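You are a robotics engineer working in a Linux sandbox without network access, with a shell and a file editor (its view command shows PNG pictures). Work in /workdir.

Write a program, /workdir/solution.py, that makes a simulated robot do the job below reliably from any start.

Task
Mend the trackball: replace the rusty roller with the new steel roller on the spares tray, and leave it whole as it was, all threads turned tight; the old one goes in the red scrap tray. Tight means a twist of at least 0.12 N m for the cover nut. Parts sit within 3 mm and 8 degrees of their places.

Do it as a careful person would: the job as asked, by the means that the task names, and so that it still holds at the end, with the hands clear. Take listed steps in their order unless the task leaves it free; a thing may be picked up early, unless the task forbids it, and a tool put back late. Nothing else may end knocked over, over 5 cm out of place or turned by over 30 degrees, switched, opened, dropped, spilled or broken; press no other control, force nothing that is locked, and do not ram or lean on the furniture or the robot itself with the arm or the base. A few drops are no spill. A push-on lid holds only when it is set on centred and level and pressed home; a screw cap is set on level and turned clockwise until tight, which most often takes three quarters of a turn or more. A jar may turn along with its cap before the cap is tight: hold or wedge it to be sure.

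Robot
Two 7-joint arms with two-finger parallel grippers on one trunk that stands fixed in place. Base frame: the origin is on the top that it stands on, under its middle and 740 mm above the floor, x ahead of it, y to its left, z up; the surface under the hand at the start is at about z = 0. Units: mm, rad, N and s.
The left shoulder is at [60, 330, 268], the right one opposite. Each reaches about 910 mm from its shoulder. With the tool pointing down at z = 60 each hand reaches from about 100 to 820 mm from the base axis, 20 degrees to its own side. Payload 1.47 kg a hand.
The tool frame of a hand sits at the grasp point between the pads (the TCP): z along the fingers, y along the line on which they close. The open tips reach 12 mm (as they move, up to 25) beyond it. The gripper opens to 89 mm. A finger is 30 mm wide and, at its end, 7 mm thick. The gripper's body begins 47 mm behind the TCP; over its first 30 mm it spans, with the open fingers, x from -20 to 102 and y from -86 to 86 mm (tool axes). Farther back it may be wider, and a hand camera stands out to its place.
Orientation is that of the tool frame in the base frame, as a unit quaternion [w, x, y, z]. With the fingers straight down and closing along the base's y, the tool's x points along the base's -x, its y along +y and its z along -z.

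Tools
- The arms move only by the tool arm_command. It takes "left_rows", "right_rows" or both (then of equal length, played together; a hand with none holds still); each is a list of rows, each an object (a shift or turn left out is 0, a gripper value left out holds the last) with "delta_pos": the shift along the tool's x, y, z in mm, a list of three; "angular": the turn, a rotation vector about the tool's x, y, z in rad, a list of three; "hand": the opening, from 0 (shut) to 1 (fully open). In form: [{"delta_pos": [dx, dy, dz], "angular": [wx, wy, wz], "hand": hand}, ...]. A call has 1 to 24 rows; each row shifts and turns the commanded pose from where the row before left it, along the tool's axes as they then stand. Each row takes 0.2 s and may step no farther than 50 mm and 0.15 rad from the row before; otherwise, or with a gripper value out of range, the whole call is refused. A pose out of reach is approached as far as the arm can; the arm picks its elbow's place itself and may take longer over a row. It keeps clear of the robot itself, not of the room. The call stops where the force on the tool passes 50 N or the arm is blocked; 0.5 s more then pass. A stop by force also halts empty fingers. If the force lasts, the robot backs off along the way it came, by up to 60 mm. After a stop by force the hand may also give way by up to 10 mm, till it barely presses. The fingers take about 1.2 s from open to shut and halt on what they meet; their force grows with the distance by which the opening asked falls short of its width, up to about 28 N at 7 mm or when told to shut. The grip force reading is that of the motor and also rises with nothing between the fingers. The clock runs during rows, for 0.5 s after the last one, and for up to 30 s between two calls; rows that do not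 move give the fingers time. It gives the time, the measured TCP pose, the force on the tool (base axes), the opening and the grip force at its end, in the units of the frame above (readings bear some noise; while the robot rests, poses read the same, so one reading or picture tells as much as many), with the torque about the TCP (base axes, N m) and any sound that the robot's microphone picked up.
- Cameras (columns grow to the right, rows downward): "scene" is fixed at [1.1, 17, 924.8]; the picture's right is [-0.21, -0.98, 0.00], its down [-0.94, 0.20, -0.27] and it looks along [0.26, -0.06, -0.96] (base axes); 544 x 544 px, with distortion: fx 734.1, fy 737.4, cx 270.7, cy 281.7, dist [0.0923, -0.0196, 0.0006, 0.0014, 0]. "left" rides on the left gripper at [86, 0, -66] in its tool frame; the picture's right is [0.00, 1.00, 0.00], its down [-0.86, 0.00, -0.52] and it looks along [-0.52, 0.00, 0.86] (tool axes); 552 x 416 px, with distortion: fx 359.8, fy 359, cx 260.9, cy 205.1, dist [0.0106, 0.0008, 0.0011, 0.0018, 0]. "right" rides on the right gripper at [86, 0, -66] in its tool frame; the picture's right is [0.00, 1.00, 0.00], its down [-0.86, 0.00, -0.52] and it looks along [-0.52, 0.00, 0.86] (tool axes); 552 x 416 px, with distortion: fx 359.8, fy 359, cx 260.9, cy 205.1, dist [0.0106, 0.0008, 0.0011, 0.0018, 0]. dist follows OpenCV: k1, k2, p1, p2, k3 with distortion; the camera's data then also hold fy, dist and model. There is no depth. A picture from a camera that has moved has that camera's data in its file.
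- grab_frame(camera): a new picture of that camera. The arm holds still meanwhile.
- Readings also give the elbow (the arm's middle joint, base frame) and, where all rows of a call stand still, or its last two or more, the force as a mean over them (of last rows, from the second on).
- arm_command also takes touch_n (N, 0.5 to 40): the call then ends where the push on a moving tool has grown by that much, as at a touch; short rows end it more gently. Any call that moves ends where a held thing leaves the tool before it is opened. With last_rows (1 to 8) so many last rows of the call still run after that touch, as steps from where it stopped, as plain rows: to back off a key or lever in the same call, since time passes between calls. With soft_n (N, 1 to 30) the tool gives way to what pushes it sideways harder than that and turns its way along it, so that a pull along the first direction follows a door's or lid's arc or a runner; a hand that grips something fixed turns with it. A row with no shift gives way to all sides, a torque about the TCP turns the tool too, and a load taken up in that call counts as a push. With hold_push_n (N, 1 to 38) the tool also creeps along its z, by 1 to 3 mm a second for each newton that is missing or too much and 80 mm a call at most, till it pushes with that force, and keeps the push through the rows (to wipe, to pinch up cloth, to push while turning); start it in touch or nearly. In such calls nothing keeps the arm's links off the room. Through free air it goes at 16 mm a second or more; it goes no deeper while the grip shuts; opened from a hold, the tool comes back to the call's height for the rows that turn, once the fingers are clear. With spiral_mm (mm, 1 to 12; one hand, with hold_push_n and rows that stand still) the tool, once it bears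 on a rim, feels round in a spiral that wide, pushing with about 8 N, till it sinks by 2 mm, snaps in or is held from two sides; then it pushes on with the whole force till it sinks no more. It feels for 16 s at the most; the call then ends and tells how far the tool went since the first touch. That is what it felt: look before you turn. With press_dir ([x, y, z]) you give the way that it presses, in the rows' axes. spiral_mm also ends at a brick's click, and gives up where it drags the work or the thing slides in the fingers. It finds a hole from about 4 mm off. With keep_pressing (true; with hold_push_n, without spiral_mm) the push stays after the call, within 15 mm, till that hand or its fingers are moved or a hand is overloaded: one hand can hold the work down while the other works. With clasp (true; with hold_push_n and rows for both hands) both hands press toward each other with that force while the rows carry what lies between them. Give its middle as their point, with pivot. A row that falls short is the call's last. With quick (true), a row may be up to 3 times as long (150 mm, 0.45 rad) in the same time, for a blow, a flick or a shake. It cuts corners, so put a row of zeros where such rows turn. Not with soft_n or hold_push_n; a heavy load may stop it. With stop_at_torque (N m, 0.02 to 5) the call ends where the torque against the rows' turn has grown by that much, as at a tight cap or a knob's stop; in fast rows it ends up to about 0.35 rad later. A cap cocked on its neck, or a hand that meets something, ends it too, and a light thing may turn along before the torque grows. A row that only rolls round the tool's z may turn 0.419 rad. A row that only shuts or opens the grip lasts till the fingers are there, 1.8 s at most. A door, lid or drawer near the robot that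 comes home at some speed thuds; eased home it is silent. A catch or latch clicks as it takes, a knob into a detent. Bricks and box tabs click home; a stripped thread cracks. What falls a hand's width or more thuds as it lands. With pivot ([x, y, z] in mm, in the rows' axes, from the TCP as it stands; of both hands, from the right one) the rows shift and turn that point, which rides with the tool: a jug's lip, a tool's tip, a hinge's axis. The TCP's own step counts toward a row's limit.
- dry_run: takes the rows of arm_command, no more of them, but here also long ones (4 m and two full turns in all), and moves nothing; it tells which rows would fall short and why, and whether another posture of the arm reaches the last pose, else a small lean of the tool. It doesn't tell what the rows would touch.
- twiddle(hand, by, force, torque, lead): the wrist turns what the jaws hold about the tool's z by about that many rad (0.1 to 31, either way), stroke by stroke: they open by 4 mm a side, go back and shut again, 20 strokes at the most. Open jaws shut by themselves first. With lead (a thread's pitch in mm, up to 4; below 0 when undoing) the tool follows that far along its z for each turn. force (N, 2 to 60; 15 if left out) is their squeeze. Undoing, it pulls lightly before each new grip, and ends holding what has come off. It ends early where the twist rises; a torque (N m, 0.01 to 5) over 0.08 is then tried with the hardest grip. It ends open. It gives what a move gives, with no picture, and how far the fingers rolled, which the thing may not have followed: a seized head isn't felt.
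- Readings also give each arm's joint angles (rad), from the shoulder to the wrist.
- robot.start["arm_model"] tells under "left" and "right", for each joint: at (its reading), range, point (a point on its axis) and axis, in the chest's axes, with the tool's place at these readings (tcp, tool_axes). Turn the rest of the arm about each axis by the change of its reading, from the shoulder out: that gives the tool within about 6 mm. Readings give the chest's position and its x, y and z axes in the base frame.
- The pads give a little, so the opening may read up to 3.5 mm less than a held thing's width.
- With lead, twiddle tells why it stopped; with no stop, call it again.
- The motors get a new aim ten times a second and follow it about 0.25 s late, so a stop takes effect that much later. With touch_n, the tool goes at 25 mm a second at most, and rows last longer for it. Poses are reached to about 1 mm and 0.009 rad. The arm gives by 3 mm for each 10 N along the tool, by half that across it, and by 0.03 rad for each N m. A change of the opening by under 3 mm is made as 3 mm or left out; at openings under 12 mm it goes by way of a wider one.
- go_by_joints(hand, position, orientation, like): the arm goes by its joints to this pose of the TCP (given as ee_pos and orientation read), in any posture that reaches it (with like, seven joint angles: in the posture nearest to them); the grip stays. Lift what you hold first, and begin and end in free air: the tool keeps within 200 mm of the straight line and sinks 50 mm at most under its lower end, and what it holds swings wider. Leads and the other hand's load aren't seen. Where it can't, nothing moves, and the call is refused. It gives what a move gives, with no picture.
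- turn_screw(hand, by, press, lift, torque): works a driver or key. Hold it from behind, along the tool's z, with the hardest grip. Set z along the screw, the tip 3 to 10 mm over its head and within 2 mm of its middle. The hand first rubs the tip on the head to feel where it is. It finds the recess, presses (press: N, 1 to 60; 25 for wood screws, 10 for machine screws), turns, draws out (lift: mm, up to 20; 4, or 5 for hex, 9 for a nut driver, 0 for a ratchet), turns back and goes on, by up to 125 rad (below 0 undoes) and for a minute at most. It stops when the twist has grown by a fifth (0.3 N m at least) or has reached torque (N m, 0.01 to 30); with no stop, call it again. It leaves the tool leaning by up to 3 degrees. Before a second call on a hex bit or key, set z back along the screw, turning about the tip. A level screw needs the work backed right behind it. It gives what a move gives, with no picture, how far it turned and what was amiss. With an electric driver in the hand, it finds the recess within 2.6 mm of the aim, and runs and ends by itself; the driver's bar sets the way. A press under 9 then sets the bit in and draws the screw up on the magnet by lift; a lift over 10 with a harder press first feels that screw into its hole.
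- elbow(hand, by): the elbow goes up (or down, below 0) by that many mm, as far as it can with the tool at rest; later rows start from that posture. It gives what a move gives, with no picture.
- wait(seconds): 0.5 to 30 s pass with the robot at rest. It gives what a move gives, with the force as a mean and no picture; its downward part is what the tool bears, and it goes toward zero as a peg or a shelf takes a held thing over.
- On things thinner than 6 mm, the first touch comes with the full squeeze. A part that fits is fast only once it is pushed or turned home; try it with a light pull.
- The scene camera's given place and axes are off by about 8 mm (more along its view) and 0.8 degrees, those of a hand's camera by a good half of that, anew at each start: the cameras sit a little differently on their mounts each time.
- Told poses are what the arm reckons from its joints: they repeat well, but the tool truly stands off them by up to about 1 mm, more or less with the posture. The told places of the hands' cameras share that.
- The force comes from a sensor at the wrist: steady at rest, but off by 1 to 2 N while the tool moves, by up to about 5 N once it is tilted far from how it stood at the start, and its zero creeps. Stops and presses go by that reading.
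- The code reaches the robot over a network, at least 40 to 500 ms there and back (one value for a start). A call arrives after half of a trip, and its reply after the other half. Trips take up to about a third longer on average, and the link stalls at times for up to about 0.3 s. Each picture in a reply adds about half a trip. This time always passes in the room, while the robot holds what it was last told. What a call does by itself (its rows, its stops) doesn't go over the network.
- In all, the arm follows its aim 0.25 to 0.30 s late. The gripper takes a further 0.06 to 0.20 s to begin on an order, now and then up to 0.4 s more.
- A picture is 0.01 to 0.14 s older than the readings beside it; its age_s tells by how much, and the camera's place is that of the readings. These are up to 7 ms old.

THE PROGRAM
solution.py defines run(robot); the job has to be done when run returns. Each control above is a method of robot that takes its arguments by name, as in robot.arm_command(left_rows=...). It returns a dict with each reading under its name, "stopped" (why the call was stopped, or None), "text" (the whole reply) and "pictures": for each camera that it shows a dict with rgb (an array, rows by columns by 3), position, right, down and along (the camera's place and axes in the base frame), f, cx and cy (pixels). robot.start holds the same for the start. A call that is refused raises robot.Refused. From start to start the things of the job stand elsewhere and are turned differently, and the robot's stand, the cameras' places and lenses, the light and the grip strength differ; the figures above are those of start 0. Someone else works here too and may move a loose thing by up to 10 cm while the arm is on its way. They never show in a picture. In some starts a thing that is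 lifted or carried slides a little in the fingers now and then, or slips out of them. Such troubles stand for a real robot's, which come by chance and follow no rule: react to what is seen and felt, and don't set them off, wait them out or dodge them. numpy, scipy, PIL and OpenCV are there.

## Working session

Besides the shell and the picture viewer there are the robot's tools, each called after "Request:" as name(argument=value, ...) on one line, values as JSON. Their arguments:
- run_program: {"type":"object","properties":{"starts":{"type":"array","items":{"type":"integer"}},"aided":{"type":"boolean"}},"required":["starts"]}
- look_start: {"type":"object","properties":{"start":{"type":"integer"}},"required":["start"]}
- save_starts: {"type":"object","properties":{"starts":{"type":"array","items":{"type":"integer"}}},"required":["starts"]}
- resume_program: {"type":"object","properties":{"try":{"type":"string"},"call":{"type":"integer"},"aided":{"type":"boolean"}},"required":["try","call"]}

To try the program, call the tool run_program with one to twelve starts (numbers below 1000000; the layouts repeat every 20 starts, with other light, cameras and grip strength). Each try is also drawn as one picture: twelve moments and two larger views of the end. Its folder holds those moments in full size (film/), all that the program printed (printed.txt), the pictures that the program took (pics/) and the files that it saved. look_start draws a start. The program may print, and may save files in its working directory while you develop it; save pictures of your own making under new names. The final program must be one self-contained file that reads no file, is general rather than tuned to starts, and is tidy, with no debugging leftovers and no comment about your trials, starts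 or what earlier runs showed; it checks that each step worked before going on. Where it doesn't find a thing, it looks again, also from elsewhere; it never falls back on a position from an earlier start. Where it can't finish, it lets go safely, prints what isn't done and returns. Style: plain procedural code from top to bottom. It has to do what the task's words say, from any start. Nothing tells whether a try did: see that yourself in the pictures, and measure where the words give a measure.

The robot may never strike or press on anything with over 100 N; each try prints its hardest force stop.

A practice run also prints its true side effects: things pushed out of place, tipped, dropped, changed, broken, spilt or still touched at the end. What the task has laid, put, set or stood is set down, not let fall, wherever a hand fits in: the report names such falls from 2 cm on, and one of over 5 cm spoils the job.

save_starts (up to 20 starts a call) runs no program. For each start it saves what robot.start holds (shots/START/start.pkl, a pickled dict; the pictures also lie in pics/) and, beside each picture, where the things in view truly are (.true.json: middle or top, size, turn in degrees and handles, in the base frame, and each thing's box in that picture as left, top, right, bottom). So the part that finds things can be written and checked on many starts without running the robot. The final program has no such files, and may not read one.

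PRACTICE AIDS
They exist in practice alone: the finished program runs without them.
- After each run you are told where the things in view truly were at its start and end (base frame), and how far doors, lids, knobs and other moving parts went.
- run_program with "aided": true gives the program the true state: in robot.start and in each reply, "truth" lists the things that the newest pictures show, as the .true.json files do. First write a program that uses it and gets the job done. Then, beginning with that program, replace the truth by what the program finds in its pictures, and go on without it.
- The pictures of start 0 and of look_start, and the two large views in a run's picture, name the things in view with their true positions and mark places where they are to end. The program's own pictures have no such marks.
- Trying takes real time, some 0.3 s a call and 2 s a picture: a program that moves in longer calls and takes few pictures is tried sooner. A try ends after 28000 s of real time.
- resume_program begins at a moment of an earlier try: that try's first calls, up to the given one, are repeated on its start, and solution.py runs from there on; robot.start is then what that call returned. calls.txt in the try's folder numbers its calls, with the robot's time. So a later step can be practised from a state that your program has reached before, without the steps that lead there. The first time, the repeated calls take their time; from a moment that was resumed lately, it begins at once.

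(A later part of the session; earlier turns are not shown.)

```bash
mkdir -p /workdir/dev; cd /workdir; cat > dev/lib0.py <<'EOF'
import numpy as np, cv2, pickle
from scipy.spatial.transform import Rotation as Rot
S = {}
def note(r):
    S['r'] = r
    return r
def pose(h):
    r = S['r']; q = r[h + '_orientation']
    return np.array(r[h + '_ee_pos'], float), Rot.from_quat([q[1], q[2], q[3], q[0]]).as_matrix()
def down(yaw, pitch=0.0):
    R = np.array([[-1., 0, 0], [0, 1, 0], [0, 0, -1]])
    return Rot.from_euler('z', yaw, degrees=True).as_matrix() @ R @ Rot.from_euler('y', pitch, degrees=True).as_matrix()
def rows_to(p0, R0, p1, R1, step=45., turn=0.14, hand=None):
    w = Rot.from_matrix(R0.T @ R1).as_rotvec()
    n = int(max(1, np.ceil(np.linalg.norm(p1 - p0) / step), np.ceil(np.linalg.norm(w) / turn)))
    rows = []
    for i in range(n):
        Ri = R0 @ Rot.from_rotvec(w * i / n).as_matrix()
        row = dict(delta_pos=(Ri.T @ (p1 - p0) / n).tolist(), angular=(w / n).tolist())
        if hand is not None: row['hand'] = hand
        rows.append(row)
    return rows
def move(robot, h, p, R=None, step=45., hand=None, **kw):
    p0, R0 = pose(h)
    R = R0 if R is None else R
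    rows = rows_to(p0, R0, np.array(p, float), R, step, hand=hand)
    for i in range(0, len(rows), 24):
        r = note(robot.arm_command(**{h + '_rows': rows[i:i + 24]}, **kw))
        if r['stopped']: break
    q, Q = pose(h)
    print('move', h, np.round(p, 1), '->', q, 'rot err', np.round(Rot.from_matrix(Q.T @ R).as_rotvec(), 3), 'F', r[h + '_wrist_force'], 'gap', r[h + '_finger_gap'], r[h+'_finger_force'], 't', r['time_s'], r['stopped'], list(r.get('pictures', {})))
    return r
def grip(robot, h, v):
    r = note(robot.arm_command(**{h + '_rows': [dict(hand=v)]}))
    print('grip', v, r[h + '_finger_gap'], r[h + '_finger_force'], pose(h)[0], r[h + '_wrist_force'], r['time_s'], r['stopped'])
    return r
def snap(robot, c, name=None):
    r = robot.grab_frame(camera=c)
    if name: pickle.dump(dict(r), open(name + '.pkl', 'wb'))
    return r['pictures'][c]
def truth(r, n):
    return [t for t in r['truth'] if t['name'] == n]
EOF
cat > dev/e1.py <<'EOF'
def run(robot):
    note(robot.start)
    print(robot.start['truth'])
    h = 'right'
    r = move(robot, h, [300, -120, 300], down(0, -15))
    print(r['text']); print(r.keys())
    r = robot.grab_frame(camera=h); print(r['text']); print(r.keys())
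    move(robot, h, [330, -200, 200], down(0, -20)); snap(robot, h)
    move(robot, h, [330, -80, 200], down(0, -20)); snap(robot, h)
    move(robot, h, [248, -97, 150], down(-16)); snap(robot, h)
    move(robot, h, [248, -97, 100], down(-16)); snap(robot, h)
    move(robot, h, [300, -110, 130], down(-16, 31)); snap(robot, h)
    move(robot, h, [224, -320, 130], down(0)); 
    move(robot, h, [224, -320, 80], down(0)); snap(robot, h)
    move(robot, h, [300, -320, 100], down(0, 31)); snap(robot, h)
    snap(robot, 'scene')
EOF
cat dev/lib0.py dev/e1.py > solution.py
```

```text
(no output)
```

Request:
run_program(starts=[0], aided=true)

```text
start 0: the program ran to its end; ended at 15 s after 18 calls; force stops 0; side effects: none; picture: runs/003_start0/film.png
truly, at the start (base frame, mm): trackball case middle [248.0, -97.0, 22.0], turned -106.0 degrees; steel roller middle [100.0, -177.0, 8.0], turned 139.0 degrees; ball middle [248.0, -97.0, 41.0], turned -106.0 degrees; trackball cover middle [248.0, -97.0, 46.0], turned -106.0 degrees; cover nut middle [266.0, -32.0, 44.0], turned -106.0 degrees; cover nut middle [230.0, -163.0, 44.0], turned -106.0 degrees; red scrap tray top [323.0, 87.0, 4.0], turned 86.0 degrees; scrap tray middle [323.0, 87.0, 12.0], turned -94.0 degrees; leaflet middle [506.0, -133.0, 133.0], turned -84.0 degrees; spares tray middle [224.0, -320.0, 8.0], turned -84.0 degrees
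truly, at the end (base frame, mm): trackball case middle [248.0, -97.0, 22.0], turned -106.0 degrees; steel roller middle [100.0, -177.0, 8.0], turned 139.0 degrees; ball middle [248.0, -97.0, 41.0], turned -106.0 degrees; trackball cover middle [248.0, -97.0, 46.0], turned -106.0 degrees; cover nut middle [266.0, -32.0, 44.0], turned -106.0 degrees; cover nut middle [230.0, -163.0, 44.0], turned -106.0 degrees; red scrap tray top [323.0, 87.0, 4.0], turned 86.0 degrees; spares tray middle [224.0, -320.0, 8.0], turned -84.0 degrees; leaflet middle [506.0, -133.0, 133.0], turned -84.0 degrees; scrap tray middle [323.0, 87.0, 12.0], turned -94.0 degrees
 'foot_top_z': [0.0, 15.0]}]
move right [ 300 -120  300] -> [ 299.9 -120.6  299.4] rot err [-0.003 -0.003 -0.004] F [0.3, 0.3, -0.1] gap 89.0 0.0 t 1.2 None []
time_s: 1.2
left_ee_pos: [379.4, 96.2, 310.5]
left_orientation: [0.0, 0.0, 1.0, 0.0]
left_wrist_force: [0.0, -0.1, -0.1]
left_wrist_torque: [0.02, 0.0, 0.0]
left_finger_gap: 89.0
left_finger_force: 0.0
left_joint angles: [0.764, -0.284, -0.115, 2.094, -0.033, 1.33, -2.48]
left_elbow: [41.0, 357.0, 564.1]
right_ee_pos: [299.9, -120.6, 299.4]
right_orientation: [0.129, 0.002, 0.992, -0.001]
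right_wrist_force: [0.3, 0.3, -0.1]
right_wrist_torque: [-0.03, 0.04, 0.0]
right_finger_gap: 89.0
right_finger_force: 0.0
right_joint angles: [1.054, -0.719, -0.15, 2.491, -0.328, 1.225, -2.115]
right_elbow: [-9.1, -468.0, 522.9]
right joints allow a turn about the tool's z of: [6.283, -1.92]
chest position: [0.1, -0.1, 268.1]
chest axes: [[1.0, 0.0, 0.0], [0.0, 1.0, 0.0], [0.0, 0.0, 1.0]]
dict_keys(['stopped', 'text', 'time_s', 'left_ee_pos', 'left_orientation', 'left_wrist_force', 'left_wrist_torque', 'left_finger_gap', 'left_finger_force', 'left_joint angles', 'left_elbow', 'right_ee_pos', 'right_orientation', 'right_wrist_force', 'right_wrist_torque', 'right_finger_gap', 'right_finger_force', 'right_joint angles', 'right_elbow', "right joints allow a turn about the tool's z of", 'chest position', 'chest axes', 'truth', 'pictures'])
taken
dict_keys(['stopped', 'text', 'taken', 'truth', 'pictures'])
move right [ 330 -200  200] -> [ 330.4 -198.5  200.5] rot err [0.005 0.005 0.003] F [0.3, 0.6, 0.5] gap 89.0 0.1 t 2.5 None []
move right [330 -80 200] -> [330.9 -81.4 199.6] rot err [ 0.    -0.003  0.002] F [0.1, 0.4, 0.2] gap 89.0 0.1 t 4.6 None []
move right [248 -97 150] -> [248.  -95.9 150.4] rot err [-0.006  0.003  0.   ] F [-0.1, 0.1, 0.0] gap 89.0 0.0 t 6.9 None []
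move right [248 -97 100] -> [247.2 -97.1  99. ] rot err [ 0.002 -0.    -0.006] F [-0.1, 0.3, 0.0] gap 89.0 0.1 t 8.1 None []
move right [ 300 -110  130] -> [ 300.2 -109.7  131.4] rot err [ 0.001 -0.001  0.002] F [-0.6, -1.0, -0.5] gap 89.0 0.1 t 9.7 None []
move right [ 224 -320  130] -> [ 229.5 -306.4  129.2] rot err [ 0.008 -0.032 -0.016] F [-0.6, 0.0, -0.2] gap 89.0 0.0 t 11.4 None []
move right [ 224 -320   80] -> [ 229.2 -307.4  129.1] rot err [ 0.004 -0.034 -0.014] F [-0.1, 0.0, 0.0] gap 89.0 0.1 t 12.2 None []
move right [ 300 -320  100] -> [ 299.6 -319.7  100.6] rot err [ 0.005  0.005 -0.003] F [-0.5, -0.9, -0.4] gap 89.0 0.1 t 14.5 None []
```

```bash
cd /workdir; ls runs/003_start0 runs/003_start0/pics; cat runs/003_start0/calls.txt | cut -c1-200; cat > dev/mont.py <<'EOF'
import sys
from PIL import Image, ImageDraw
out=sys.argv[1]; cols=int(sys.argv[2]); sc=float(sys.argv[3]); fs=sys.argv[4:]
ims=[Image.open(f).convert('RGB') for f in fs]
w=int(max(i.width for i in ims)*sc); h=int(max(i.height for i in ims)*sc)
W=Image.new('RGB',(w*cols,h*((len(ims)+cols-1)//cols)))
for k,(i,f) in enumerate(zip(ims,fs)):
    i=i.resize((int(i.width*sc),int(i.height*sc)),Image.BICUBIC); ImageDraw.Draw(i).text((3,3),'/'.join(f.split('/')[-3:]),fill=(255,255,0))
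    W.paste(i,((k%cols)*w,(k//cols)*h))
W.save(out)
EOF
python dev/mont.py pics/m.png 3 1.2 $(ls runs/003_start0/pics/*right.png | tail -8)
```

```text
runs/003_start0:
calls.txt
film
film.png
pics
printed.txt
solution.py

runs/003_start0/pics:
000_left.json
000_left.png
000_right.json
000_right.png
000_scene.json
000_scene.png
002_right.json
002_right.png
004_right.json
004_right.png
006_right.json
006_right.png
009_right.json
009_right.png
011_right.json
011_right.png
013_right.json
013_right.png
017_right.json
017_right.png
019_right.json
019_right.png
020_scene.json
020_scene.png
1 1.2 s arm_command
2 1.3 s grab_frame
3 2.5 s arm_command
4 2.6 s grab_frame
5 4.6 s arm_command
6 4.7 s grab_frame
7 6.9 s arm_command
8 7.0 s grab_frame
9 8.1 s arm_command
10 8.2 s grab_frame
11 9.7 s arm_command
12 9.7 s grab_frame
13 11.4 s arm_command
14 12.2 s arm_command
15 12.3 s grab_frame
16 14.5 s arm_command
17 14.6 s grab_frame
18 14.7 s grab_frame
```

View /workdir/pics/m.png

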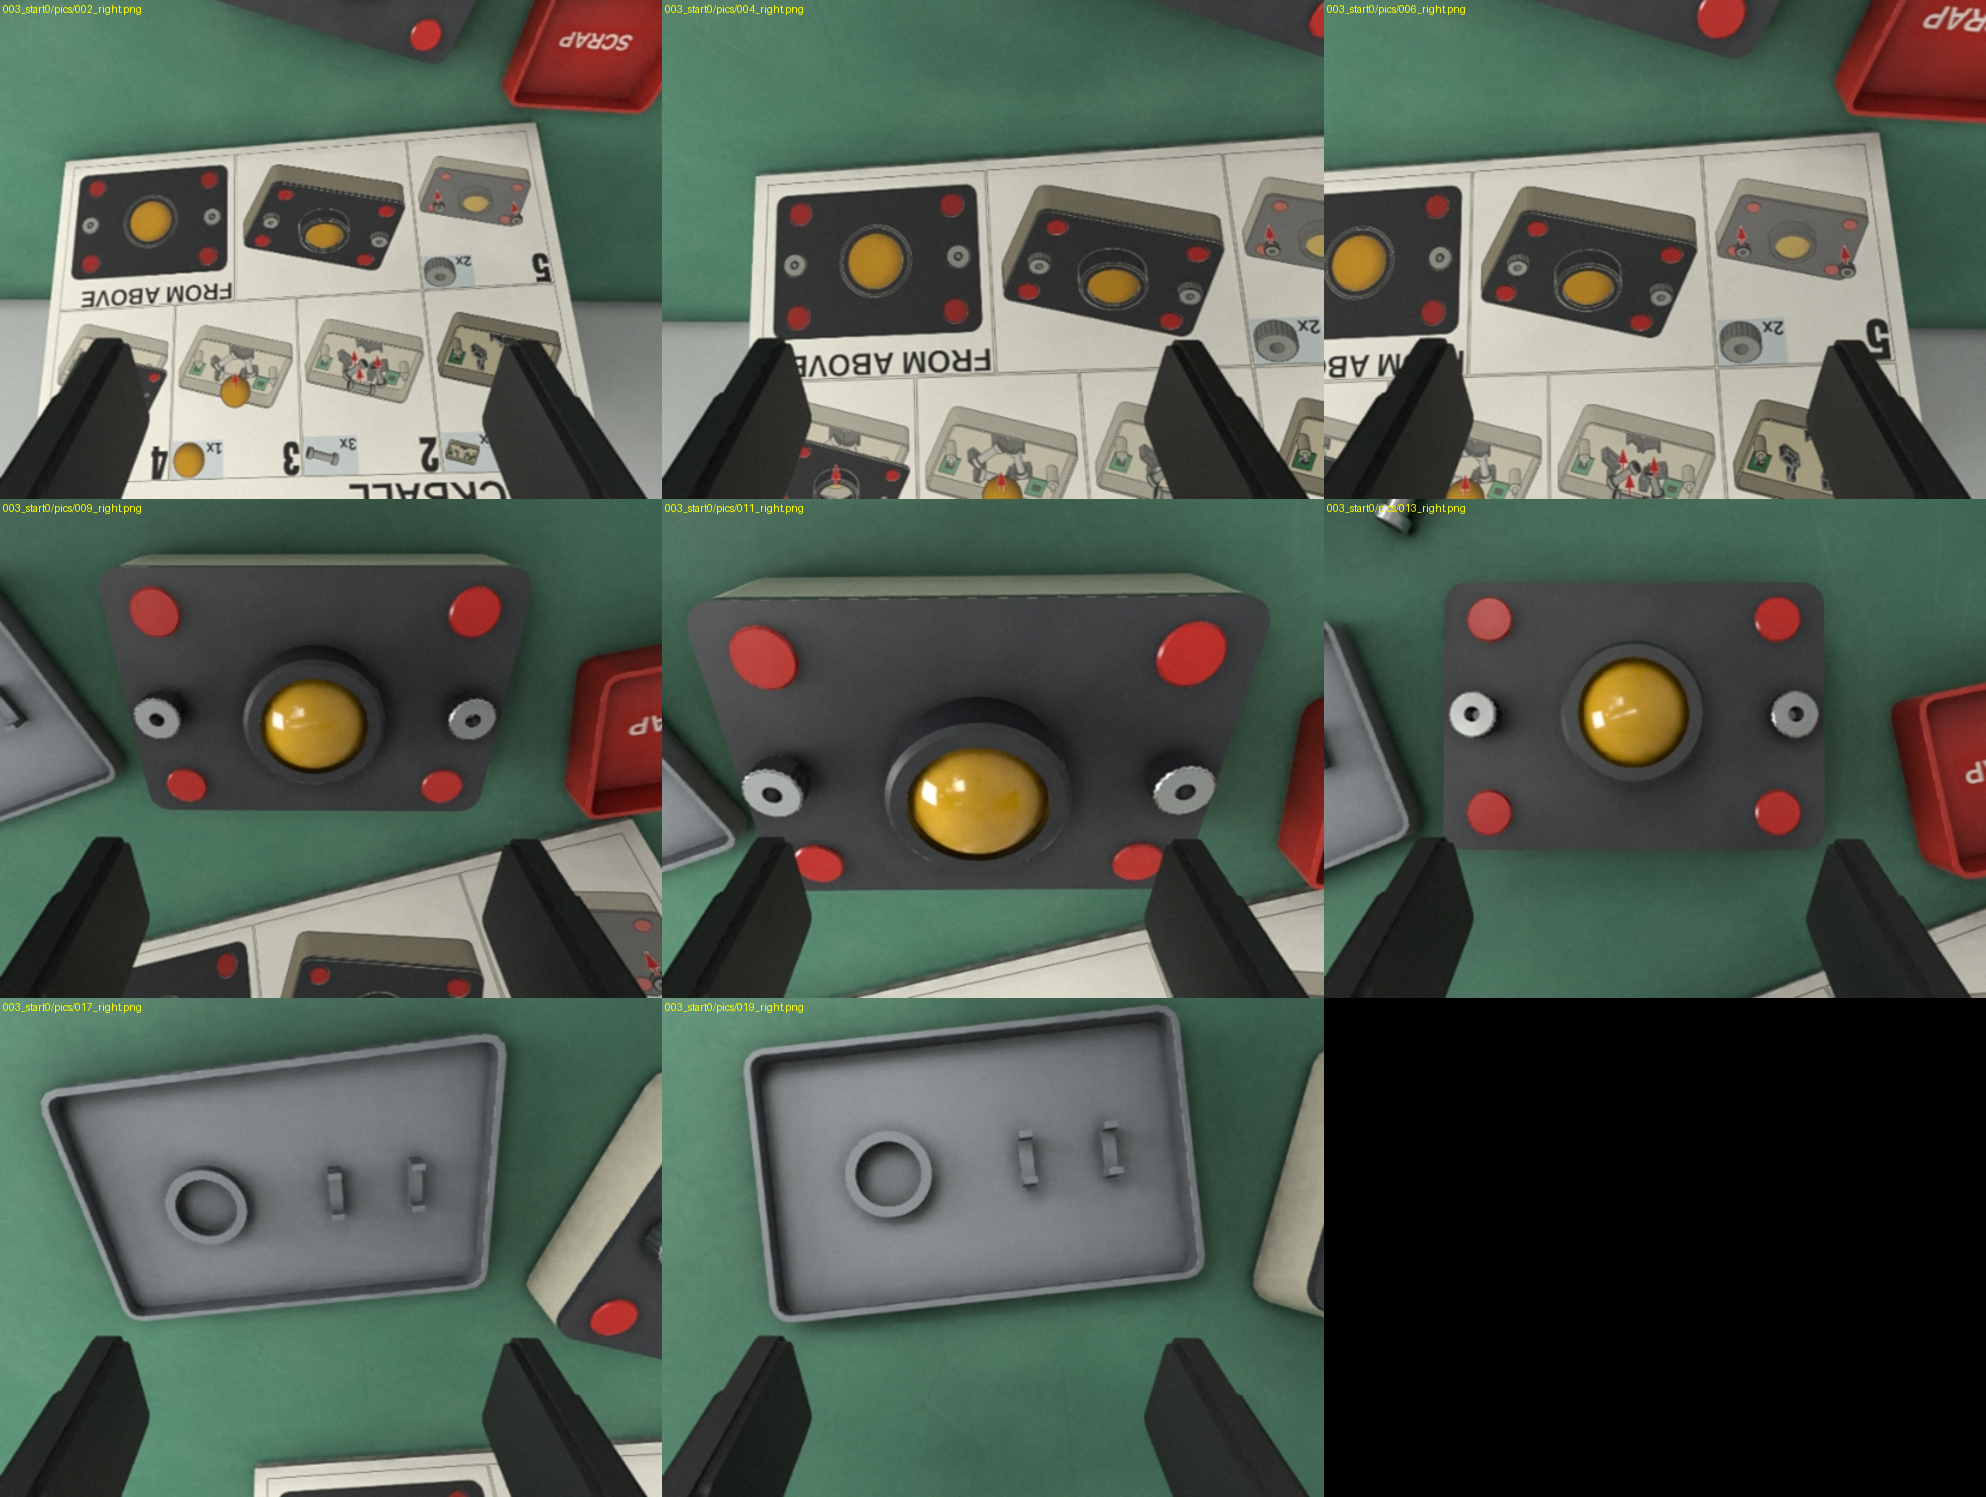

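```bash
cd /workdir; cat > dev/e2.py <<'EOF'
def run(robot):
    note(robot.start)
    h = 'right'
    move(robot, h, [300, -120, 250], down(0))
    move(robot, h, [200, 40, 150], down(0))
    for v in [1, 0.8, 0.68, 0.57, 0.45, 0.3, 0.2, 0.1, 0]:
        move(robot, h, [200, 60, 40], down(0))
        grip(robot, h, v)
        move(robot, h, [200, 60, 5], down(0), step=3, touch_n=3)
        r = note(robot.wait(seconds=0.5)); print('   TOUCH', v, r[h+'_finger_gap'], pose(h)[0], r[h+'_wrist_force'])
    move(robot, h, [200, 60, 150], down(0))
    snap(robot, h)
    grip(robot, h, 0.4)
    snap(robot, h)
    n = truth(robot.start, 'cover nut')
    print(n)
    c = np.array(n[1]['centre'])
    move(robot, h, [c[0], c[1], 150], down(-16))
    move(robot, h, [c[0], c[1], 90], down(-16)); snap(robot, h)
    move(robot, h, [c[0], c[1], 66], down(-16), step=10); snap(robot, h)
    grip(robot, h, 0); snap(robot, h)
EOF
cat dev/lib0.py dev/e2.py > solution.py
```

```text
(no output)
```

Request:
run_program(starts=[0], aided=true)

```text
start 0: the program ran to its end; ended at 59 s after 49 calls; force stops 0; side effects: tb nut is still touched; picture: runs/004_start0/film.png
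truly, at the start (base frame, mm): trackball case middle [248.0, -97.0, 22.0], turned -106.0 degrees; steel roller middle [100.0, -177.0, 8.0], turned 139.0 degrees; ball middle [248.0, -97.0, 41.0], turned -106.0 degrees; trackball cover middle [248.0, -97.0, 46.0], turned -106.0 degrees; cover nut middle [266.0, -32.0, 44.0], turned -106.0 degrees; cover nut middle [230.0, -163.0, 44.0], turned -106.0 degrees; red scrap tray top [323.0, 87.0, 4.0], turned 86.0 degrees; scrap tray middle [323.0, 87.0, 12.0], turned -94.0 degrees; leaflet middle [506.0, -133.0, 133.0], turned -84.0 degrees; spares tray middle [224.0, -320.0, 8.0], turned -84.0 degrees
truly, at the end (base frame, mm): trackball case middle [248.0, -98.0, 22.0], turned -106.0 degrees; steel roller middle [100.0, -177.0, 8.0], turned 139.0 degrees; ball middle [248.0, -98.0, 41.0], turned -106.0 degrees; trackball cover middle [248.0, -98.0, 46.0], turned -106.0 degrees; cover nut middle [266.0, -32.0, 44.0], turned -106.0 degrees; cover nut middle [230.0, -163.0, 44.0], turned -106.0 degrees; red scrap tray top [323.0, 87.0, 4.0], turned 86.0 degrees; spares tray middle [224.0, -320.0, 8.0], turned -84.0 degrees; leaflet middle [506.0, -133.0, 133.0], turned -84.0 degrees; scrap tray middle [323.0, 87.0, 12.0], turned -94.0 degrees
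 [200  60  40] -> [199.2  59.6  40.5] rot err [-0.006  0.     0.   ] F [-0.3, 0.1, 0.0] gap 26.9 0.1 t 35.8 None []
grip 0.2 17.9 0.1 [199.4  59.7  40.4] [-0.2, 0.1, 0.1] 37.0 None
move right [200  60   5] -> [199.6  60.1  26.1] rot err [-0.006  0.     0.   ] F [0.0, -0.4, 0.9] gap 17.9 0.0 t 38.9 stopped in row 7 (right hand): the force on the tool changed by as much as was asked; the commanded pose now lies on the row's line, as far along as the tool got []
   TOUCH 0.2 17.9 [199.6  60.2  26.1] [-0.1, -0.2, 0.5]
move right [200  60  40] -> [200.6  58.6  39.5] rot err [ 0.006 -0.006  0.   ] F [-0.3, 0.0, -0.1] gap 17.9 0.2 t 40.8 None []
grip 0.1 8.0 0.2 [200.7  58.8  39.8] [-0.2, 0.1, 0.0] 42.0 None
move right [200  60   5] -> [199.8  59.6  26.1] rot err [0.002 0.    0.   ] F [-0.3, 0.2, 0.7] gap 8.0 0.1 t 43.9 stopped in row 7 (right hand): the force on the tool changed by as much as was asked; the commanded pose now lies on the row's line, as far along as the tool got []
   TOUCH 0.1 8.0 [199.9  59.5  26.1] [-0.3, 0.2, 0.5]
move right [200  60  40] -> [200.3  60.1  39. ] rot err [0.002 0.002 0.   ] F [-0.1, -0.1, -0.2] gap 8.0 0.1 t 45.8 None []
grip 0 0.0 22.3 [200.3  60.5  39.7] [-0.1, 0.3, 0.0] 46.8 None
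move right [200  60   5] -> [200.3  60.   25. ] rot err [0.002 0.    0.   ] F [-0.1, 0.5, 0.7] gap 0.0 22.9 t 48.7 stopped in row 7 (right hand): the force on the tool changed by as much as was asked; the commanded pose now lies on the row's line, as far along as the tool got []
   TOUCH 0 0.0 [200.3  59.9  25. ] [-0.3, 0.2, 0.7]
move right [200  60 150] -> [199.9  59.9 149.8] rot err [ 0.004  0.002 -0.002] F [0.2, 0.4, 0.0] gap 0.0 22.9 t 51.0 None []
grip 0.4 35.8 0.0 [200.2  60.2 150.5] [-0.1, 0.4, 0.0] 52.5 None
[{'name': 'cover nut', 'centre': [266.0, -32.0, 44.0], 'size': [18.0, 18.0, 12.0], 'yaw': -106.0, 'tilt': 0, 'foot_top_z': [38.0, 50.0]}, {'name': 'cover nut', 'centre': [230.0, -163.0, 44.0], 'size': [18.0, 18.0, 12.0], 'yaw': -106.0, 'tilt': 0, 'foot_top_z': [38.0, 50.0]}]
move right [ 230. -163.  150.] -> [ 230.3 -162.   150.6] rot err [-0.003 -0.006 -0.006] F [-0.2, 0.1, 0.2] gap 35.8 0.1 t 55.2 None []
move right [ 230. -163.   90.] -> [ 229.7 -163.3   89.9] rot err [-0.003  0.005  0.004] F [-0.3, 0.2, 0.4] gap 35.8 0.0 t 56.2 None []
move right [ 230. -163.   66.] -> [ 230.1 -163.    66.1] rot err [ 0.004  0.001 -0.006] F [-0.3, 0.1, 0.3] gap 35.8 0.1 t 57.5 None []
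grip 0 18.2 28.2 [ 230.4 -162.7   66.2] [0.2, 1.8, 0.5] 59.0 None
```

```bash
cd /workdir; d=$(ls -d runs/*_start0 | tail -1); cat $d/printed.txt | cut -c1-220; tail -3 $d/calls.txt; python dev/mont.py pics/m.png 3 1.2 $(ls $d/pics/*right.png | tail -5)
```

```text
move right [ 300 -120  250] -> [ 299.5 -120.7  249.9] rot err [0.    0.002 0.002] F [0.0, 0.0, 0.0] gap 89.0 0.0 t 1.4 None []
move right [200  40 150] -> [199.7  40.7 149.8] rot err [0. 0. 0.] F [-0.1, 0.1, -0.3] gap 89.0 0.0 t 3.1 None []
move right [200  60  40] -> [201.2  59.5  40.7] rot err [-0.002  0.     0.   ] F [-0.2, 0.2, -0.2] gap 89.0 0.1 t 4.3 None []
grip 1 89.0 0.0 [201.   59.4  40.6] [-0.2, 0.0, 0.0] 5.1 None
move right [200  60   5] -> [199.9  61.1  13.1] rot err [0.002 0.    0.   ] F [-0.1, -0.4, 0.8] gap 89.0 0.1 t 7.9 stopped in row 11 (right hand): the force on the tool changed by as much as was asked; the commanded pose
   TOUCH 1 89.0 [199.9  61.1  13.1] [0.1, -0.1, 0.4]
move right [200  60  40] -> [199.7  59.3  40.1] rot err [0.002 0.    0.   ] F [-0.2, 0.1, 0.2] gap 89.0 0.0 t 9.8 None []
grip 0.8 70.7 0.0 [199.7  60.5  39.9] [-0.3, 0.1, -0.1] 11.0 None
move right [200  60   5] -> [200.   59.9  19. ] rot err [0.002 0.    0.   ] F [-0.2, -0.6, 1.7] gap 70.7 0.1 t 13.4 stopped in row 9 (right hand): the force on the tool changed by as much as was asked; the commanded pose
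   TOUCH 0.8 70.7 [200.   59.9  19. ] [-0.1, -0.6, 1.4]
move right [200  60  40] -> [199.6  59.5  40.1] rot err [0.002 0.    0.   ] F [-0.2, -0.1, -0.2] gap 70.7 0.1 t 15.3 None []
grip 0.68 60.8 0.0 [199.6  59.8  40.1] [-0.2, 0.0, 0.0] 16.5 None
move right [200  60   5] -> [199.8  60.2  21.8] rot err [0.002 0.    0.   ] F [-0.4, -0.1, 0.6] gap 60.8 0.1 t 18.8 stopped in row 9 (right hand): the force on the tool changed by as much as was asked; the commanded pose
   TOUCH 0.68 60.8 [199.8  60.2  21.8] [-0.5, 0.1, 0.4]
move right [200  60  40] -> [199.9  59.6  39.9] rot err [0.002 0.002 0.   ] F [-0.2, 0.0, 0.1] gap 60.8 0.0 t 20.7 None []
grip 0.57 50.9 0.0 [200.7  59.8  39.8] [-0.2, 0.1, 0.0] 21.7 None
move right [200  60   5] -> [200.2  59.9  23.5] rot err [0.002 0.    0.   ] F [0.0, -0.1, 0.9] gap 50.9 0.0 t 23.8 stopped in row 8 (right hand): the force on the tool changed by as much as was asked; the commanded pose 
   TOUCH 0.57 50.9 [200.1  59.9  23.5] [0.1, 0.0, 0.7]
move right [200  60  40] -> [199.7  59.5  39.8] rot err [-0.008  0.     0.   ] F [-0.2, 0.1, -0.1] gap 50.9 0.1 t 25.6 None []
grip 0.45 40.0 0.1 [199.8  59.7  39.9] [-0.1, 0.1, -0.1] 26.8 None
move right [200  60   5] -> [200.   60.1  25.1] rot err [-0.006  0.     0.   ] F [-0.2, -0.4, 1.0] gap 40.0 0.0 t 28.8 stopped in row 7 (right hand): the force on the tool changed by as much as was asked; the commanded p
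   TOUCH 0.45 40.0 [200.   60.2  25.1] [-0.2, -0.1, 0.5]
move right [200  60  40] -> [199.5  59.3  39.9] rot err [0.004 0.002 0.   ] F [-0.4, 0.0, 0.0] gap 40.0 0.0 t 30.7 None []
grip 0.3 26.9 0.1 [199.6  59.4  39.9] [-0.2, 0.0, -0.1] 31.9 None
move right [200  60   5] -> [199.6  60.3  25.6] rot err [0.004 0.002 0.   ] F [-0.1, 0.2, 0.8] gap 26.9 0.1 t 33.9 stopped in row 7 (right hand): the force on the tool changed by as much as was asked; the commanded pose 
   TOUCH 0.3 26.9 [199.6  60.2  25.6] [-0.2, 0.3, 0.5]
move right [200  60  40] -> [199.2  59.6  40.5] rot err [-0.006  0.     0.   ] F [-0.3, 0.1, 0.0] gap 26.9 0.1 t 35.8 None []
grip 0.2 17.9 0.1 [199.4  59.7  40.4] [-0.2, 0.1, 0.1] 37.0 None
move right [200  60   5] -> [199.6  60.1  26.1] rot err [-0.006  0.     0.   ] F [0.0, -0.4, 0.9] gap 17.9 0.0 t 38.9 stopped in row 7 (right hand): the force on the tool changed by as much as was asked; the commanded po
   TOUCH 0.2 17.9 [199.6  60.2  26.1] [-0.1, -0.2, 0.5]
move right [200  60  40] -> [200.6  58.6  39.5] rot err [ 0.006 -0.006  0.   ] F [-0.3, 0.0, -0.1] gap 17.9 0.2 t 40.8 None []
grip 0.1 8.0 0.2 [200.7  58.8  39.8] [-0.2, 0.1, 0.0] 42.0 None
move right [200  60   5] -> [199.8  59.6  26.1] rot err [0.002 0.    0.   ] F [-0.3, 0.2, 0.7] gap 8.0 0.1 t 43.9 stopped in row 7 (right hand): the force on the tool changed by as much as was asked; the commanded pose n
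   TOUCH 0.1 8.0 [199.9  59.5  26.1] [-0.3, 0.2, 0.5]
move right [200  60  40] -> [200.3  60.1  39. ] rot err [0.002 0.002 0.   ] F [-0.1, -0.1, -0.2] gap 8.0 0.1 t 45.8 None []
grip 0 0.0 22.3 [200.3  60.5  39.7] [-0.1, 0.3, 0.0] 46.8 None
move right [200  60   5] -> [200.3  60.   25. ] rot err [0.002 0.    0.   ] F [-0.1, 0.5, 0.7] gap 0.0 22.9 t 48.7 stopped in row 7 (right hand): the force on the tool changed by as much as was asked; the commanded pose 
   TOUCH 0 0.0 [200.3  59.9  25. ] [-0.3, 0.2, 0.7]
move right [200  60 150] -> [199.9  59.9 149.8] rot err [ 0.004  0.002 -0.002] F [0.2, 0.4, 0.0] gap 0.0 22.9 t 51.0 None []
grip 0.4 35.8 0.0 [200.2  60.2 150.5] [-0.1, 0.4, 0.0] 52.5 None
[{'name': 'cover nut', 'centre': [266.0, -32.0, 44.0], 'size': [18.0, 18.0, 12.0], 'yaw': -106.0, 'tilt': 0, 'foot_top_z': [38.0, 50.0]}, {'name': 'cover nut', 'centre': [230.0, -163.0, 44.0], 'size': [18.0, 18.0, 12.0],
move right [ 230. -163.  150.] -> [ 230.3 -162.   150.6] rot err [-0.003 -0.006 -0.006] F [-0.2, 0.1, 0.2] gap 35.8 0.1 t 55.2 None []
move right [ 230. -163.   90.] -> [ 229.7 -163.3   89.9] rot err [-0.003  0.005  0.004] F [-0.3, 0.2, 0.4] gap 35.8 0.0 t 56.2 None []
move right [ 230. -163.   66.] -> [ 230.1 -163.    66.1] rot err [ 0.004  0.001 -0.006] F [-0.3, 0.1, 0.3] gap 35.8 0.1 t 57.5 None []
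grip 0 18.2 28.2 [ 230.4 -162.7   66.2] [0.2, 1.8, 0.5] 59.0 None
47 57.6 s grab_frame
48 59.0 s arm_command
49 59.1 s grab_frame
```

View /workdir/pics/m.png

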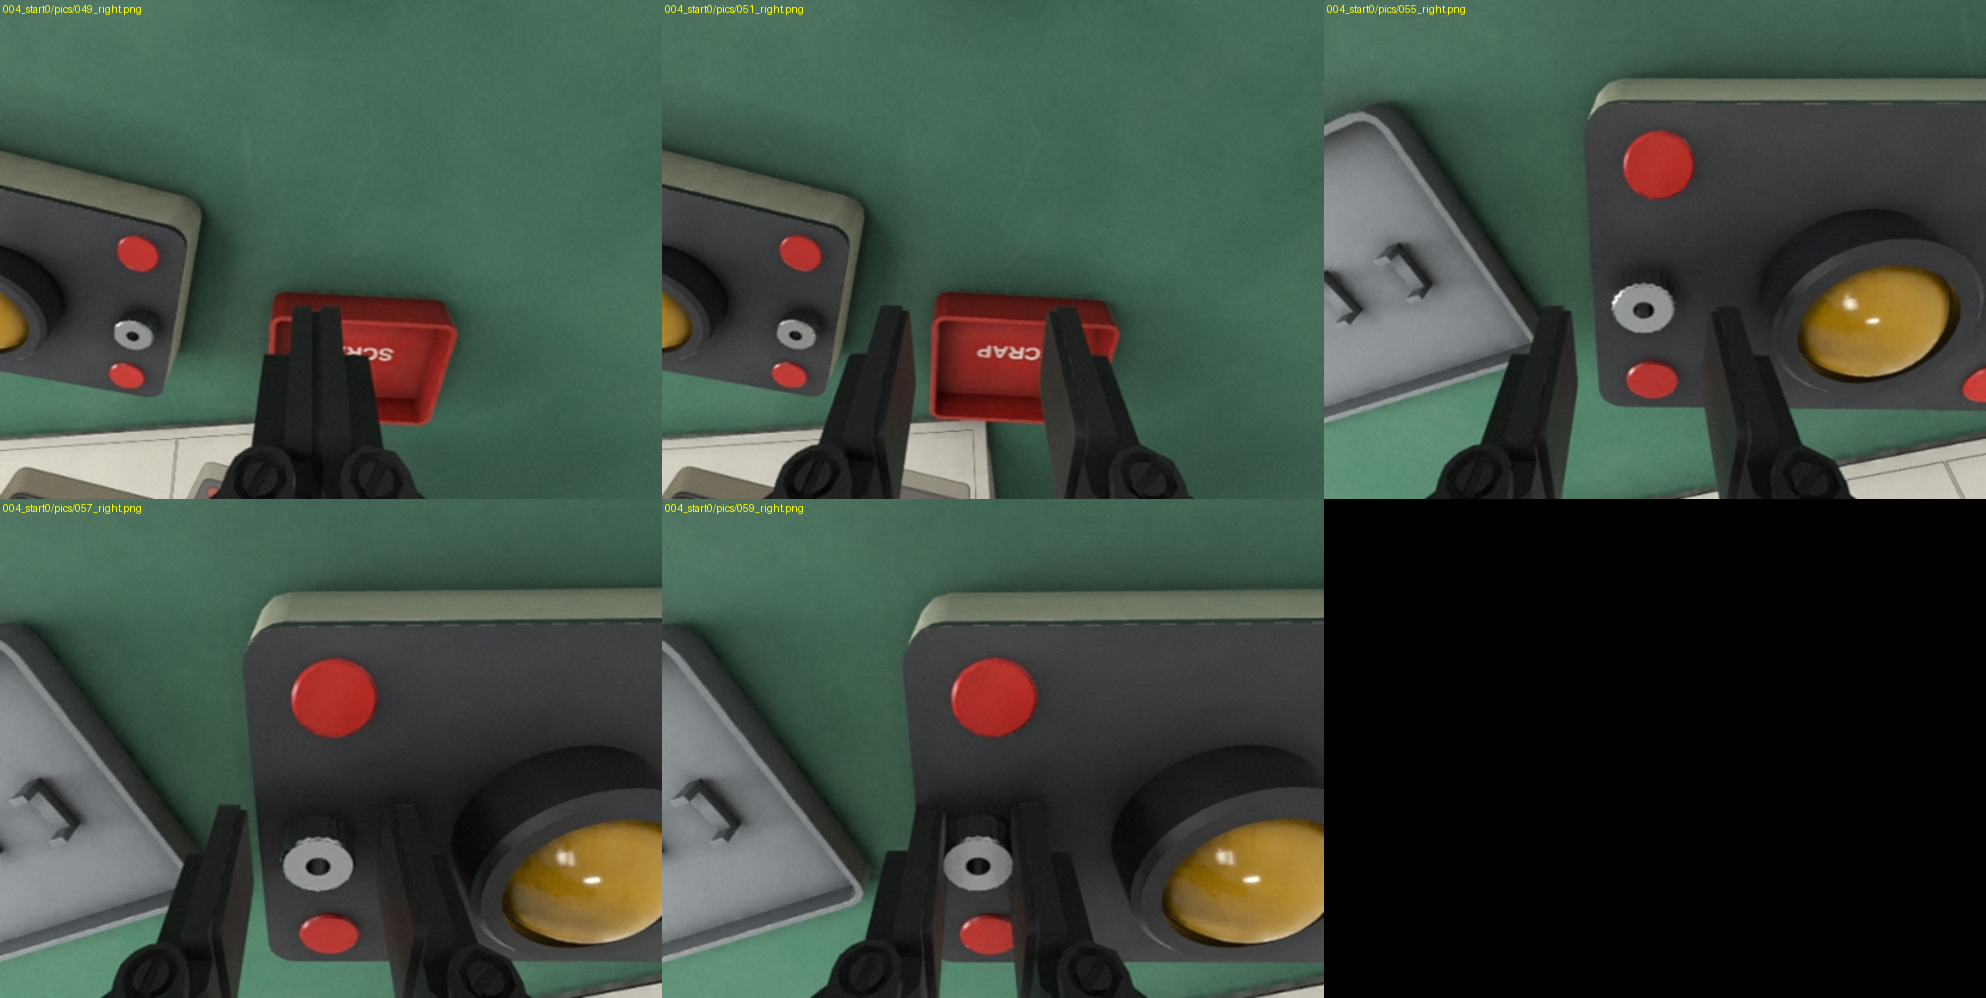

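```bash
cd /workdir; cat > dev/e3.py <<'EOF'
def show(r, h='right'):
    print('   ', [l for l in r['text'].split('\n') if not l.startswith(('left', 'chest', 'right_elbow'))], r['stopped'])
    print('    keys', {k: v for k, v in r.items() if not k.startswith(('left', 'right', 'chest')) and k not in ('text', 'truth', 'pictures')})
def tr(robot, c='right'):
    r = robot.grab_frame(camera=c)
    print('    TRUTH', [(t['name'], t.get('centre'), t['yaw'], t.get('tilt')) for t in r['truth'] if 'tray' not in t['name'] and 'leaf' not in t['name']])
def run(robot):
    note(robot.start)
    h = 'right'
    for k in range(6):
        r = note(robot.twiddle(hand=h, by=-6.28, force=30, lead=-1.0)); show(r); tr(robot)
        if r[h + '_finger_gap'] < 20: break
EOF
cat dev/lib0.py dev/e3.py > solution.py
```

```text
(no output)
```

Request:
resume_program(try="004_start0", call=48, aided=true)

```text
start 0: the program ran to its end; ended at 244 s after 12 calls; force stops 0; side effects: tb nut is still touched; picture: runs/005_start0/film.png
truly, at the start (base frame, mm): trackball case middle [248.0, -97.0, 22.0], turned -106.0 degrees; steel roller middle [100.0, -177.0, 8.0], turned 139.0 degrees; ball middle [248.0, -97.0, 41.0], turned -106.0 degrees; trackball cover middle [248.0, -97.0, 46.0], turned -106.0 degrees; cover nut middle [266.0, -32.0, 44.0], turned -106.0 degrees; cover nut middle [230.0, -163.0, 44.0], turned -106.0 degrees; red scrap tray top [323.0, 87.0, 4.0], turned 86.0 degrees; scrap tray middle [323.0, 87.0, 12.0], turned -94.0 degrees; leaflet middle [506.0, -133.0, 133.0], turned -84.0 degrees; spares tray middle [224.0, -320.0, 8.0], turned -84.0 degrees
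truly, at the end (base frame, mm): trackball case middle [248.0, -98.0, 22.0], turned -106.0 degrees; steel roller middle [100.0, -177.0, 8.0], turned 139.0 degrees; ball middle [248.0, -98.0, 41.0], turned -106.0 degrees; trackball cover middle [248.0, -98.0, 46.0], turned -106.0 degrees; cover nut middle [266.0, -32.0, 44.0], turned -106.0 degrees; cover nut middle [230.0, -163.0, 55.0], turned 153.0 degrees; red scrap tray top [323.0, 87.0, 4.0], turned 86.0 degrees; spares tray middle [224.0, -320.0, 8.0], turned -84.0 degrees; leaflet middle [506.0, -133.0, 133.0], turned -84.0 degrees; scrap tray middle [323.0, 87.0, 12.0], turned -94.0 degrees
   ['time_s: 191.8', 'right_ee_pos: [229.8, -162.1, 67.7]', 'right_orientation: [-0.001, 0.147, 0.989, -0.01]', 'right_wrist_force: [0.3, -0.2, 0.3]', 'right_mean force: [0.28, -0.23, 0.33]', 'right_wrist_torque: [0.04, 0.05, 0.01]', 'right_finger_gap: 28.8', 'right_finger_force: 0.1', 'right_joint angles: [1.047, -0.517, -0.34, 3.018, -0.291, 0.654, -1.862]', 'fingers rolled: -6.283', 'strokes: 3'] None
    keys {'stopped': None, 'time_s': 191.8, 'fingers rolled': -6.283, 'strokes': 3}
    TRUTH [('trackball case', [248.0, -98.0, 22.0], -106.0, 0), ('steel roller', [100.0, -177.0, 8.0], 139.0, 0), ('ball', [248.0, -98.0, 41.0], -106.0, 0), ('trackball cover', [248.0, -98.0, 46.0], -106.0, 0), ('cover nut', [266.0, -32.0, 44.0], -106.0, 0), ('cover nut', [229.0, -163.0, 48.0], -107.0, 0)]
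    ['time_s: 225.1', 'right_ee_pos: [229.6, -162.0, 68.1]', 'right_orientation: [0.001, 0.146, 0.989, -0.01]', 'right_wrist_force: [0.2, -0.2, 0.2]', 'right_mean force: [0.2, -0.28, 0.24]', 'right_wrist_torque: [0.04, 0.02, 0.0]', 'right_finger_gap: 28.5', 'right_finger_force: 0.1', 'right_joint angles: [1.052, -0.522, -0.344, 3.019, -0.302, 0.654, -1.852]', 'fingers rolled: -6.283', 'strokes: 3'] None
    keys {'stopped': None, 'time_s': 225.1, 'fingers rolled': -6.283, 'strokes': 3}
    TRUTH [('trackball case', [248.0, -98.0, 22.0], -106.0, 0), ('steel roller', [100.0, -177.0, 8.0], 139.0, 0), ('ball', [248.0, -98.0, 41.0], -106.0, 0), ('trackball cover', [248.0, -98.0, 46.0], -106.0, 0), ('cover nut', [266.0, -32.0, 44.0], -106.0, 0), ('cover nut', [229.0, -163.0, 49.0], -107.0, 0)]
    ['time_s: 243.7', 'right_ee_pos: [230.1, -162.2, 73.1]', 'right_orientation: [-0.003, -0.523, 0.852, -0.007]', 'right_wrist_force: [0.1, -0.1, -0.2]', 'right_wrist_torque: [0.02, 0.01, 0.0]', 'right_finger_gap: 18.2', 'right_finger_force: 27.9', 'right_joint angles: [1.375, -0.649, -0.745, 2.991, -0.642, 0.78, -3.009]', 'fingers rolled: -4.538', 'strokes: 2', 'stopped: it has come off its thread and is still held'] it has come off its thread and is still held
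    keys {'stopped': 'it has come off its thread and is still held', 'time_s': 243.7, 'fingers rolled': -4.538, 'strokes': 2}
    TRUTH [('trackball case', [248.0, -98.0, 22.0], -106.0, 0), ('steel roller', [100.0, -177.0, 8.0], 139.0, 0), ('ball', [248.0, -98.0, 41.0], -106.0, 0), ('trackball cover', [248.0, -98.0, 46.0], -106.0, 0), ('cover nut', [266.0, -32.0, 44.0], -106.0, 0), ('cover nut', [230.0, -163.0, 55.0], 153.0, 2)]
```

```bash
cd /workdir; d=$(ls -d runs/*_start0 | tail -1); echo $d; cat $d/printed.txt | cut -c1-1220; tail -3 $d/calls.txt; python dev/mont.py pics/m.png 3 1.0 $(ls $d/pics/*right.png | tail -6)
```

```text
runs/005_start0
    ['time_s: 92.8', 'right_ee_pos: [229.5, -162.4, 66.3]', 'right_orientation: [-0.001, 0.141, 0.99, -0.002]', 'right_wrist_force: [0.0, -0.1, 0.3]', 'right_mean force: [-0.03, -0.09, 0.26]', 'right_wrist_torque: [0.02, -0.01, 0.01]', 'right_finger_gap: 28.8', 'right_finger_force: 0.2', 'right_joint angles: [1.058, -0.529, -0.368, 3.032, -0.311, 0.637, -1.869]', 'fingers rolled: -6.283', 'strokes: 3'] None
    keys {'stopped': None, 'time_s': 92.8, 'fingers rolled': -6.283, 'strokes': 3}
    TRUTH [('trackball case', [248.0, -98.0, 22.0], -106.0, 0), ('steel roller', [100.0, -177.0, 8.0], 139.0, 0), ('ball', [248.0, -98.0, 41.0], -106.0, 0), ('trackball cover', [248.0, -98.0, 46.0], -106.0, 0), ('cover nut', [266.0, -32.0, 44.0], -106.0, 0), ('cover nut', [230.0, -163.0, 45.0], -106.0, 0)]
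    ['time_s: 125.5', 'right_ee_pos: [230.3, -162.5, 66.8]', 'right_orientation: [-0.003, 0.141, 0.99, -0.005]', 'right_wrist_force: [0.2, -0.5, 0.3]', 'right_mean force: [0.16, -0.39, 0.25]', 'right_wrist_torque: [0.07, 0.02, 0.0]', 'right_finger_gap: 28.8', 'right_finger_force: 0.0', 'right_joint angles: [1.065, -0.524, -0.375, 3.023, -0.311, 0.648, -1.869]', 'fingers rolled: -6.283', 'strokes: 3'] None
    keys {'stopped': None, 'time_s': 125.5, 'fingers rolled': -6.283, 'strokes': 3}
    TRUTH [('trackball case', [248.0, -98.0, 22.0], -106.0, 0), ('steel roller', [100.0, -177.0, 8.0], 139.0, 0), ('ball', [248.0, -98.0, 41.0], -106.0, 0), ('trackball cover', [248.0, -98.0, 46.0], -106.0, 0), ('cover nut', [266.0, -32.0, 44.0], -106.0, 0), ('cover nut', [230.0, -163.0, 46.0], -106.0, 0)]
    ['time_s: 158.8', 'right_ee_pos: [229.9, -162.2, 67.2]', 'right_orientation: [-0.003, 0.148, 0.989, -0.007]', 'right_wrist_force: [0.0, -0.3, 0.1]', 'right_mean force: [0.07, -0.32, 0.14]', 'right_wrist_torque: [0.05, 0.0, 0.01]', 'right_finger_gap: 28.8', 'right_finger_force: 0.0', 'right_joint angles: [1.04, -0.518, -0.337, 3.021, -0.283, 0.649, -1.871]', 'fingers rolled: -6.283', 'strokes: 3'] None
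    keys {'stopped': None, 'time_s': 158.8, 'fingers rolled': -6.283, 'strokes': 3}
    TRUTH [('trackball case', [248.0, -98.0, 22.0], -106.0, 0), ('steel roller', [100.0, -177.0, 8.0], 139.0, 0), ('ball', [248.0, -98.0, 41.0], -106.0, 0), ('trackball cover', [248.0, -98.0, 46.0], -106.0, 0), ('cover nut', [266.0, -32.0, 44.0], -106.0, 0), ('cover nut', [229.0, -163.0, 47.0], -107.0, 0)]
    ['time_s: 191.8', 'right_ee_pos: [229.8, -162.1, 67.7]', 'right_orientation: [-0.001, 0.147, 0.989, -0.01]', 'right_wrist_force: [0.3, -0.2, 0.3]', 'right_mean force: [0.28, -0.23, 0.33]', 'right_wrist_torque: [0.04, 0.05, 0.01]', 'right_finger_gap: 28.8', 'right_finger_force: 0.1', 'right_joint angles: [1.047, -0.517, -0.34, 3.018, -0.291, 0.654, -1.862]', 'fingers rolled: -6.283', 'strokes: 3'] None
    keys {'stopped': None, 'time_s': 191.8, 'fingers rolled': -6.283, 'strokes': 3}
    TRUTH [('trackball case', [248.0, -98.0, 22.0], -106.0, 0), ('steel roller', [100.0, -177.0, 8.0], 139.0, 0), ('ball', [248.0, -98.0, 41.0], -106.0, 0), ('trackball cover', [248.0, -98.0, 46.0], -106.0, 0), ('cover nut', [266.0, -32.0, 44.0], -106.0, 0), ('cover nut', [229.0, -163.0, 48.0], -107.0, 0)]
    ['time_s: 225.1', 'right_ee_pos: [229.6, -162.0, 68.1]', 'right_orientation: [0.001, 0.146, 0.989, -0.01]', 'right_wrist_force: [0.2, -0.2, 0.2]', 'right_mean force: [0.2, -0.28, 0.24]', 'right_wrist_torque: [0.04, 0.02, 0.0]', 'right_finger_gap: 28.5', 'right_finger_force: 0.1', 'right_joint angles: [1.052, -0.522, -0.344, 3.019, -0.302, 0.654, -1.852]', 'fingers rolled: -6.283', 'strokes: 3'] None
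    keys {'stopped': None, 'time_s': 225.1, 'fingers rolled': -6.283, 'strokes': 3}
    TRUTH [('trackball case', [248.0, -98.0, 22.0], -106.0, 0), ('steel roller', [100.0, -177.0, 8.0], 139.0, 0), ('ball', [248.0, -98.0, 41.0], -106.0, 0), ('trackball cover', [248.0, -98.0, 46.0], -106.0, 0), ('cover nut', [266.0, -32.0, 44.0], -106.0, 0), ('cover nut', [229.0, -163.0, 49.0], -107.0, 0)]
    ['time_s: 243.7', 'right_ee_pos: [230.1, -162.2, 73.1]', 'right_orientation: [-0.003, -0.523, 0.852, -0.007]', 'right_wrist_force: [0.1, -0.1, -0.2]', 'right_wrist_torque: [0.02, 0.01, 0.0]', 'right_finger_gap: 18.2', 'right_finger_force: 27.9', 'right_joint angles: [1.375, -0.649, -0.745, 2.991, -0.642, 0.78, -3.009]', 'fingers rolled: -4.538', 'strokes: 2', 'stopped: it has come off its thread and is still held'] it has come off its thread and is still held
    keys {'stopped': 'it has come off its thread and is still held', 'time_s': 243.7, 'fingers rolled': -4.538, 'strokes': 2}
    TRUTH [('trackball case', [248.0, -98.0, 22.0], -106.0, 0), ('steel roller', [100.0, -177.0, 8.0], 139.0, 0), ('ball', [248.0, -98.0, 41.0], -106.0, 0), ('trackball cover', [248.0, -98.0, 46.0], -106.0, 0), ('cover nut', [266.0, -32.0, 44.0], -106.0, 0), ('cover nut', [230.0, -163.0, 55.0], 153.0, 2)]
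58 225.2 s grab_frame
59 243.7 s twiddle
60 243.8 s grab_frame
```

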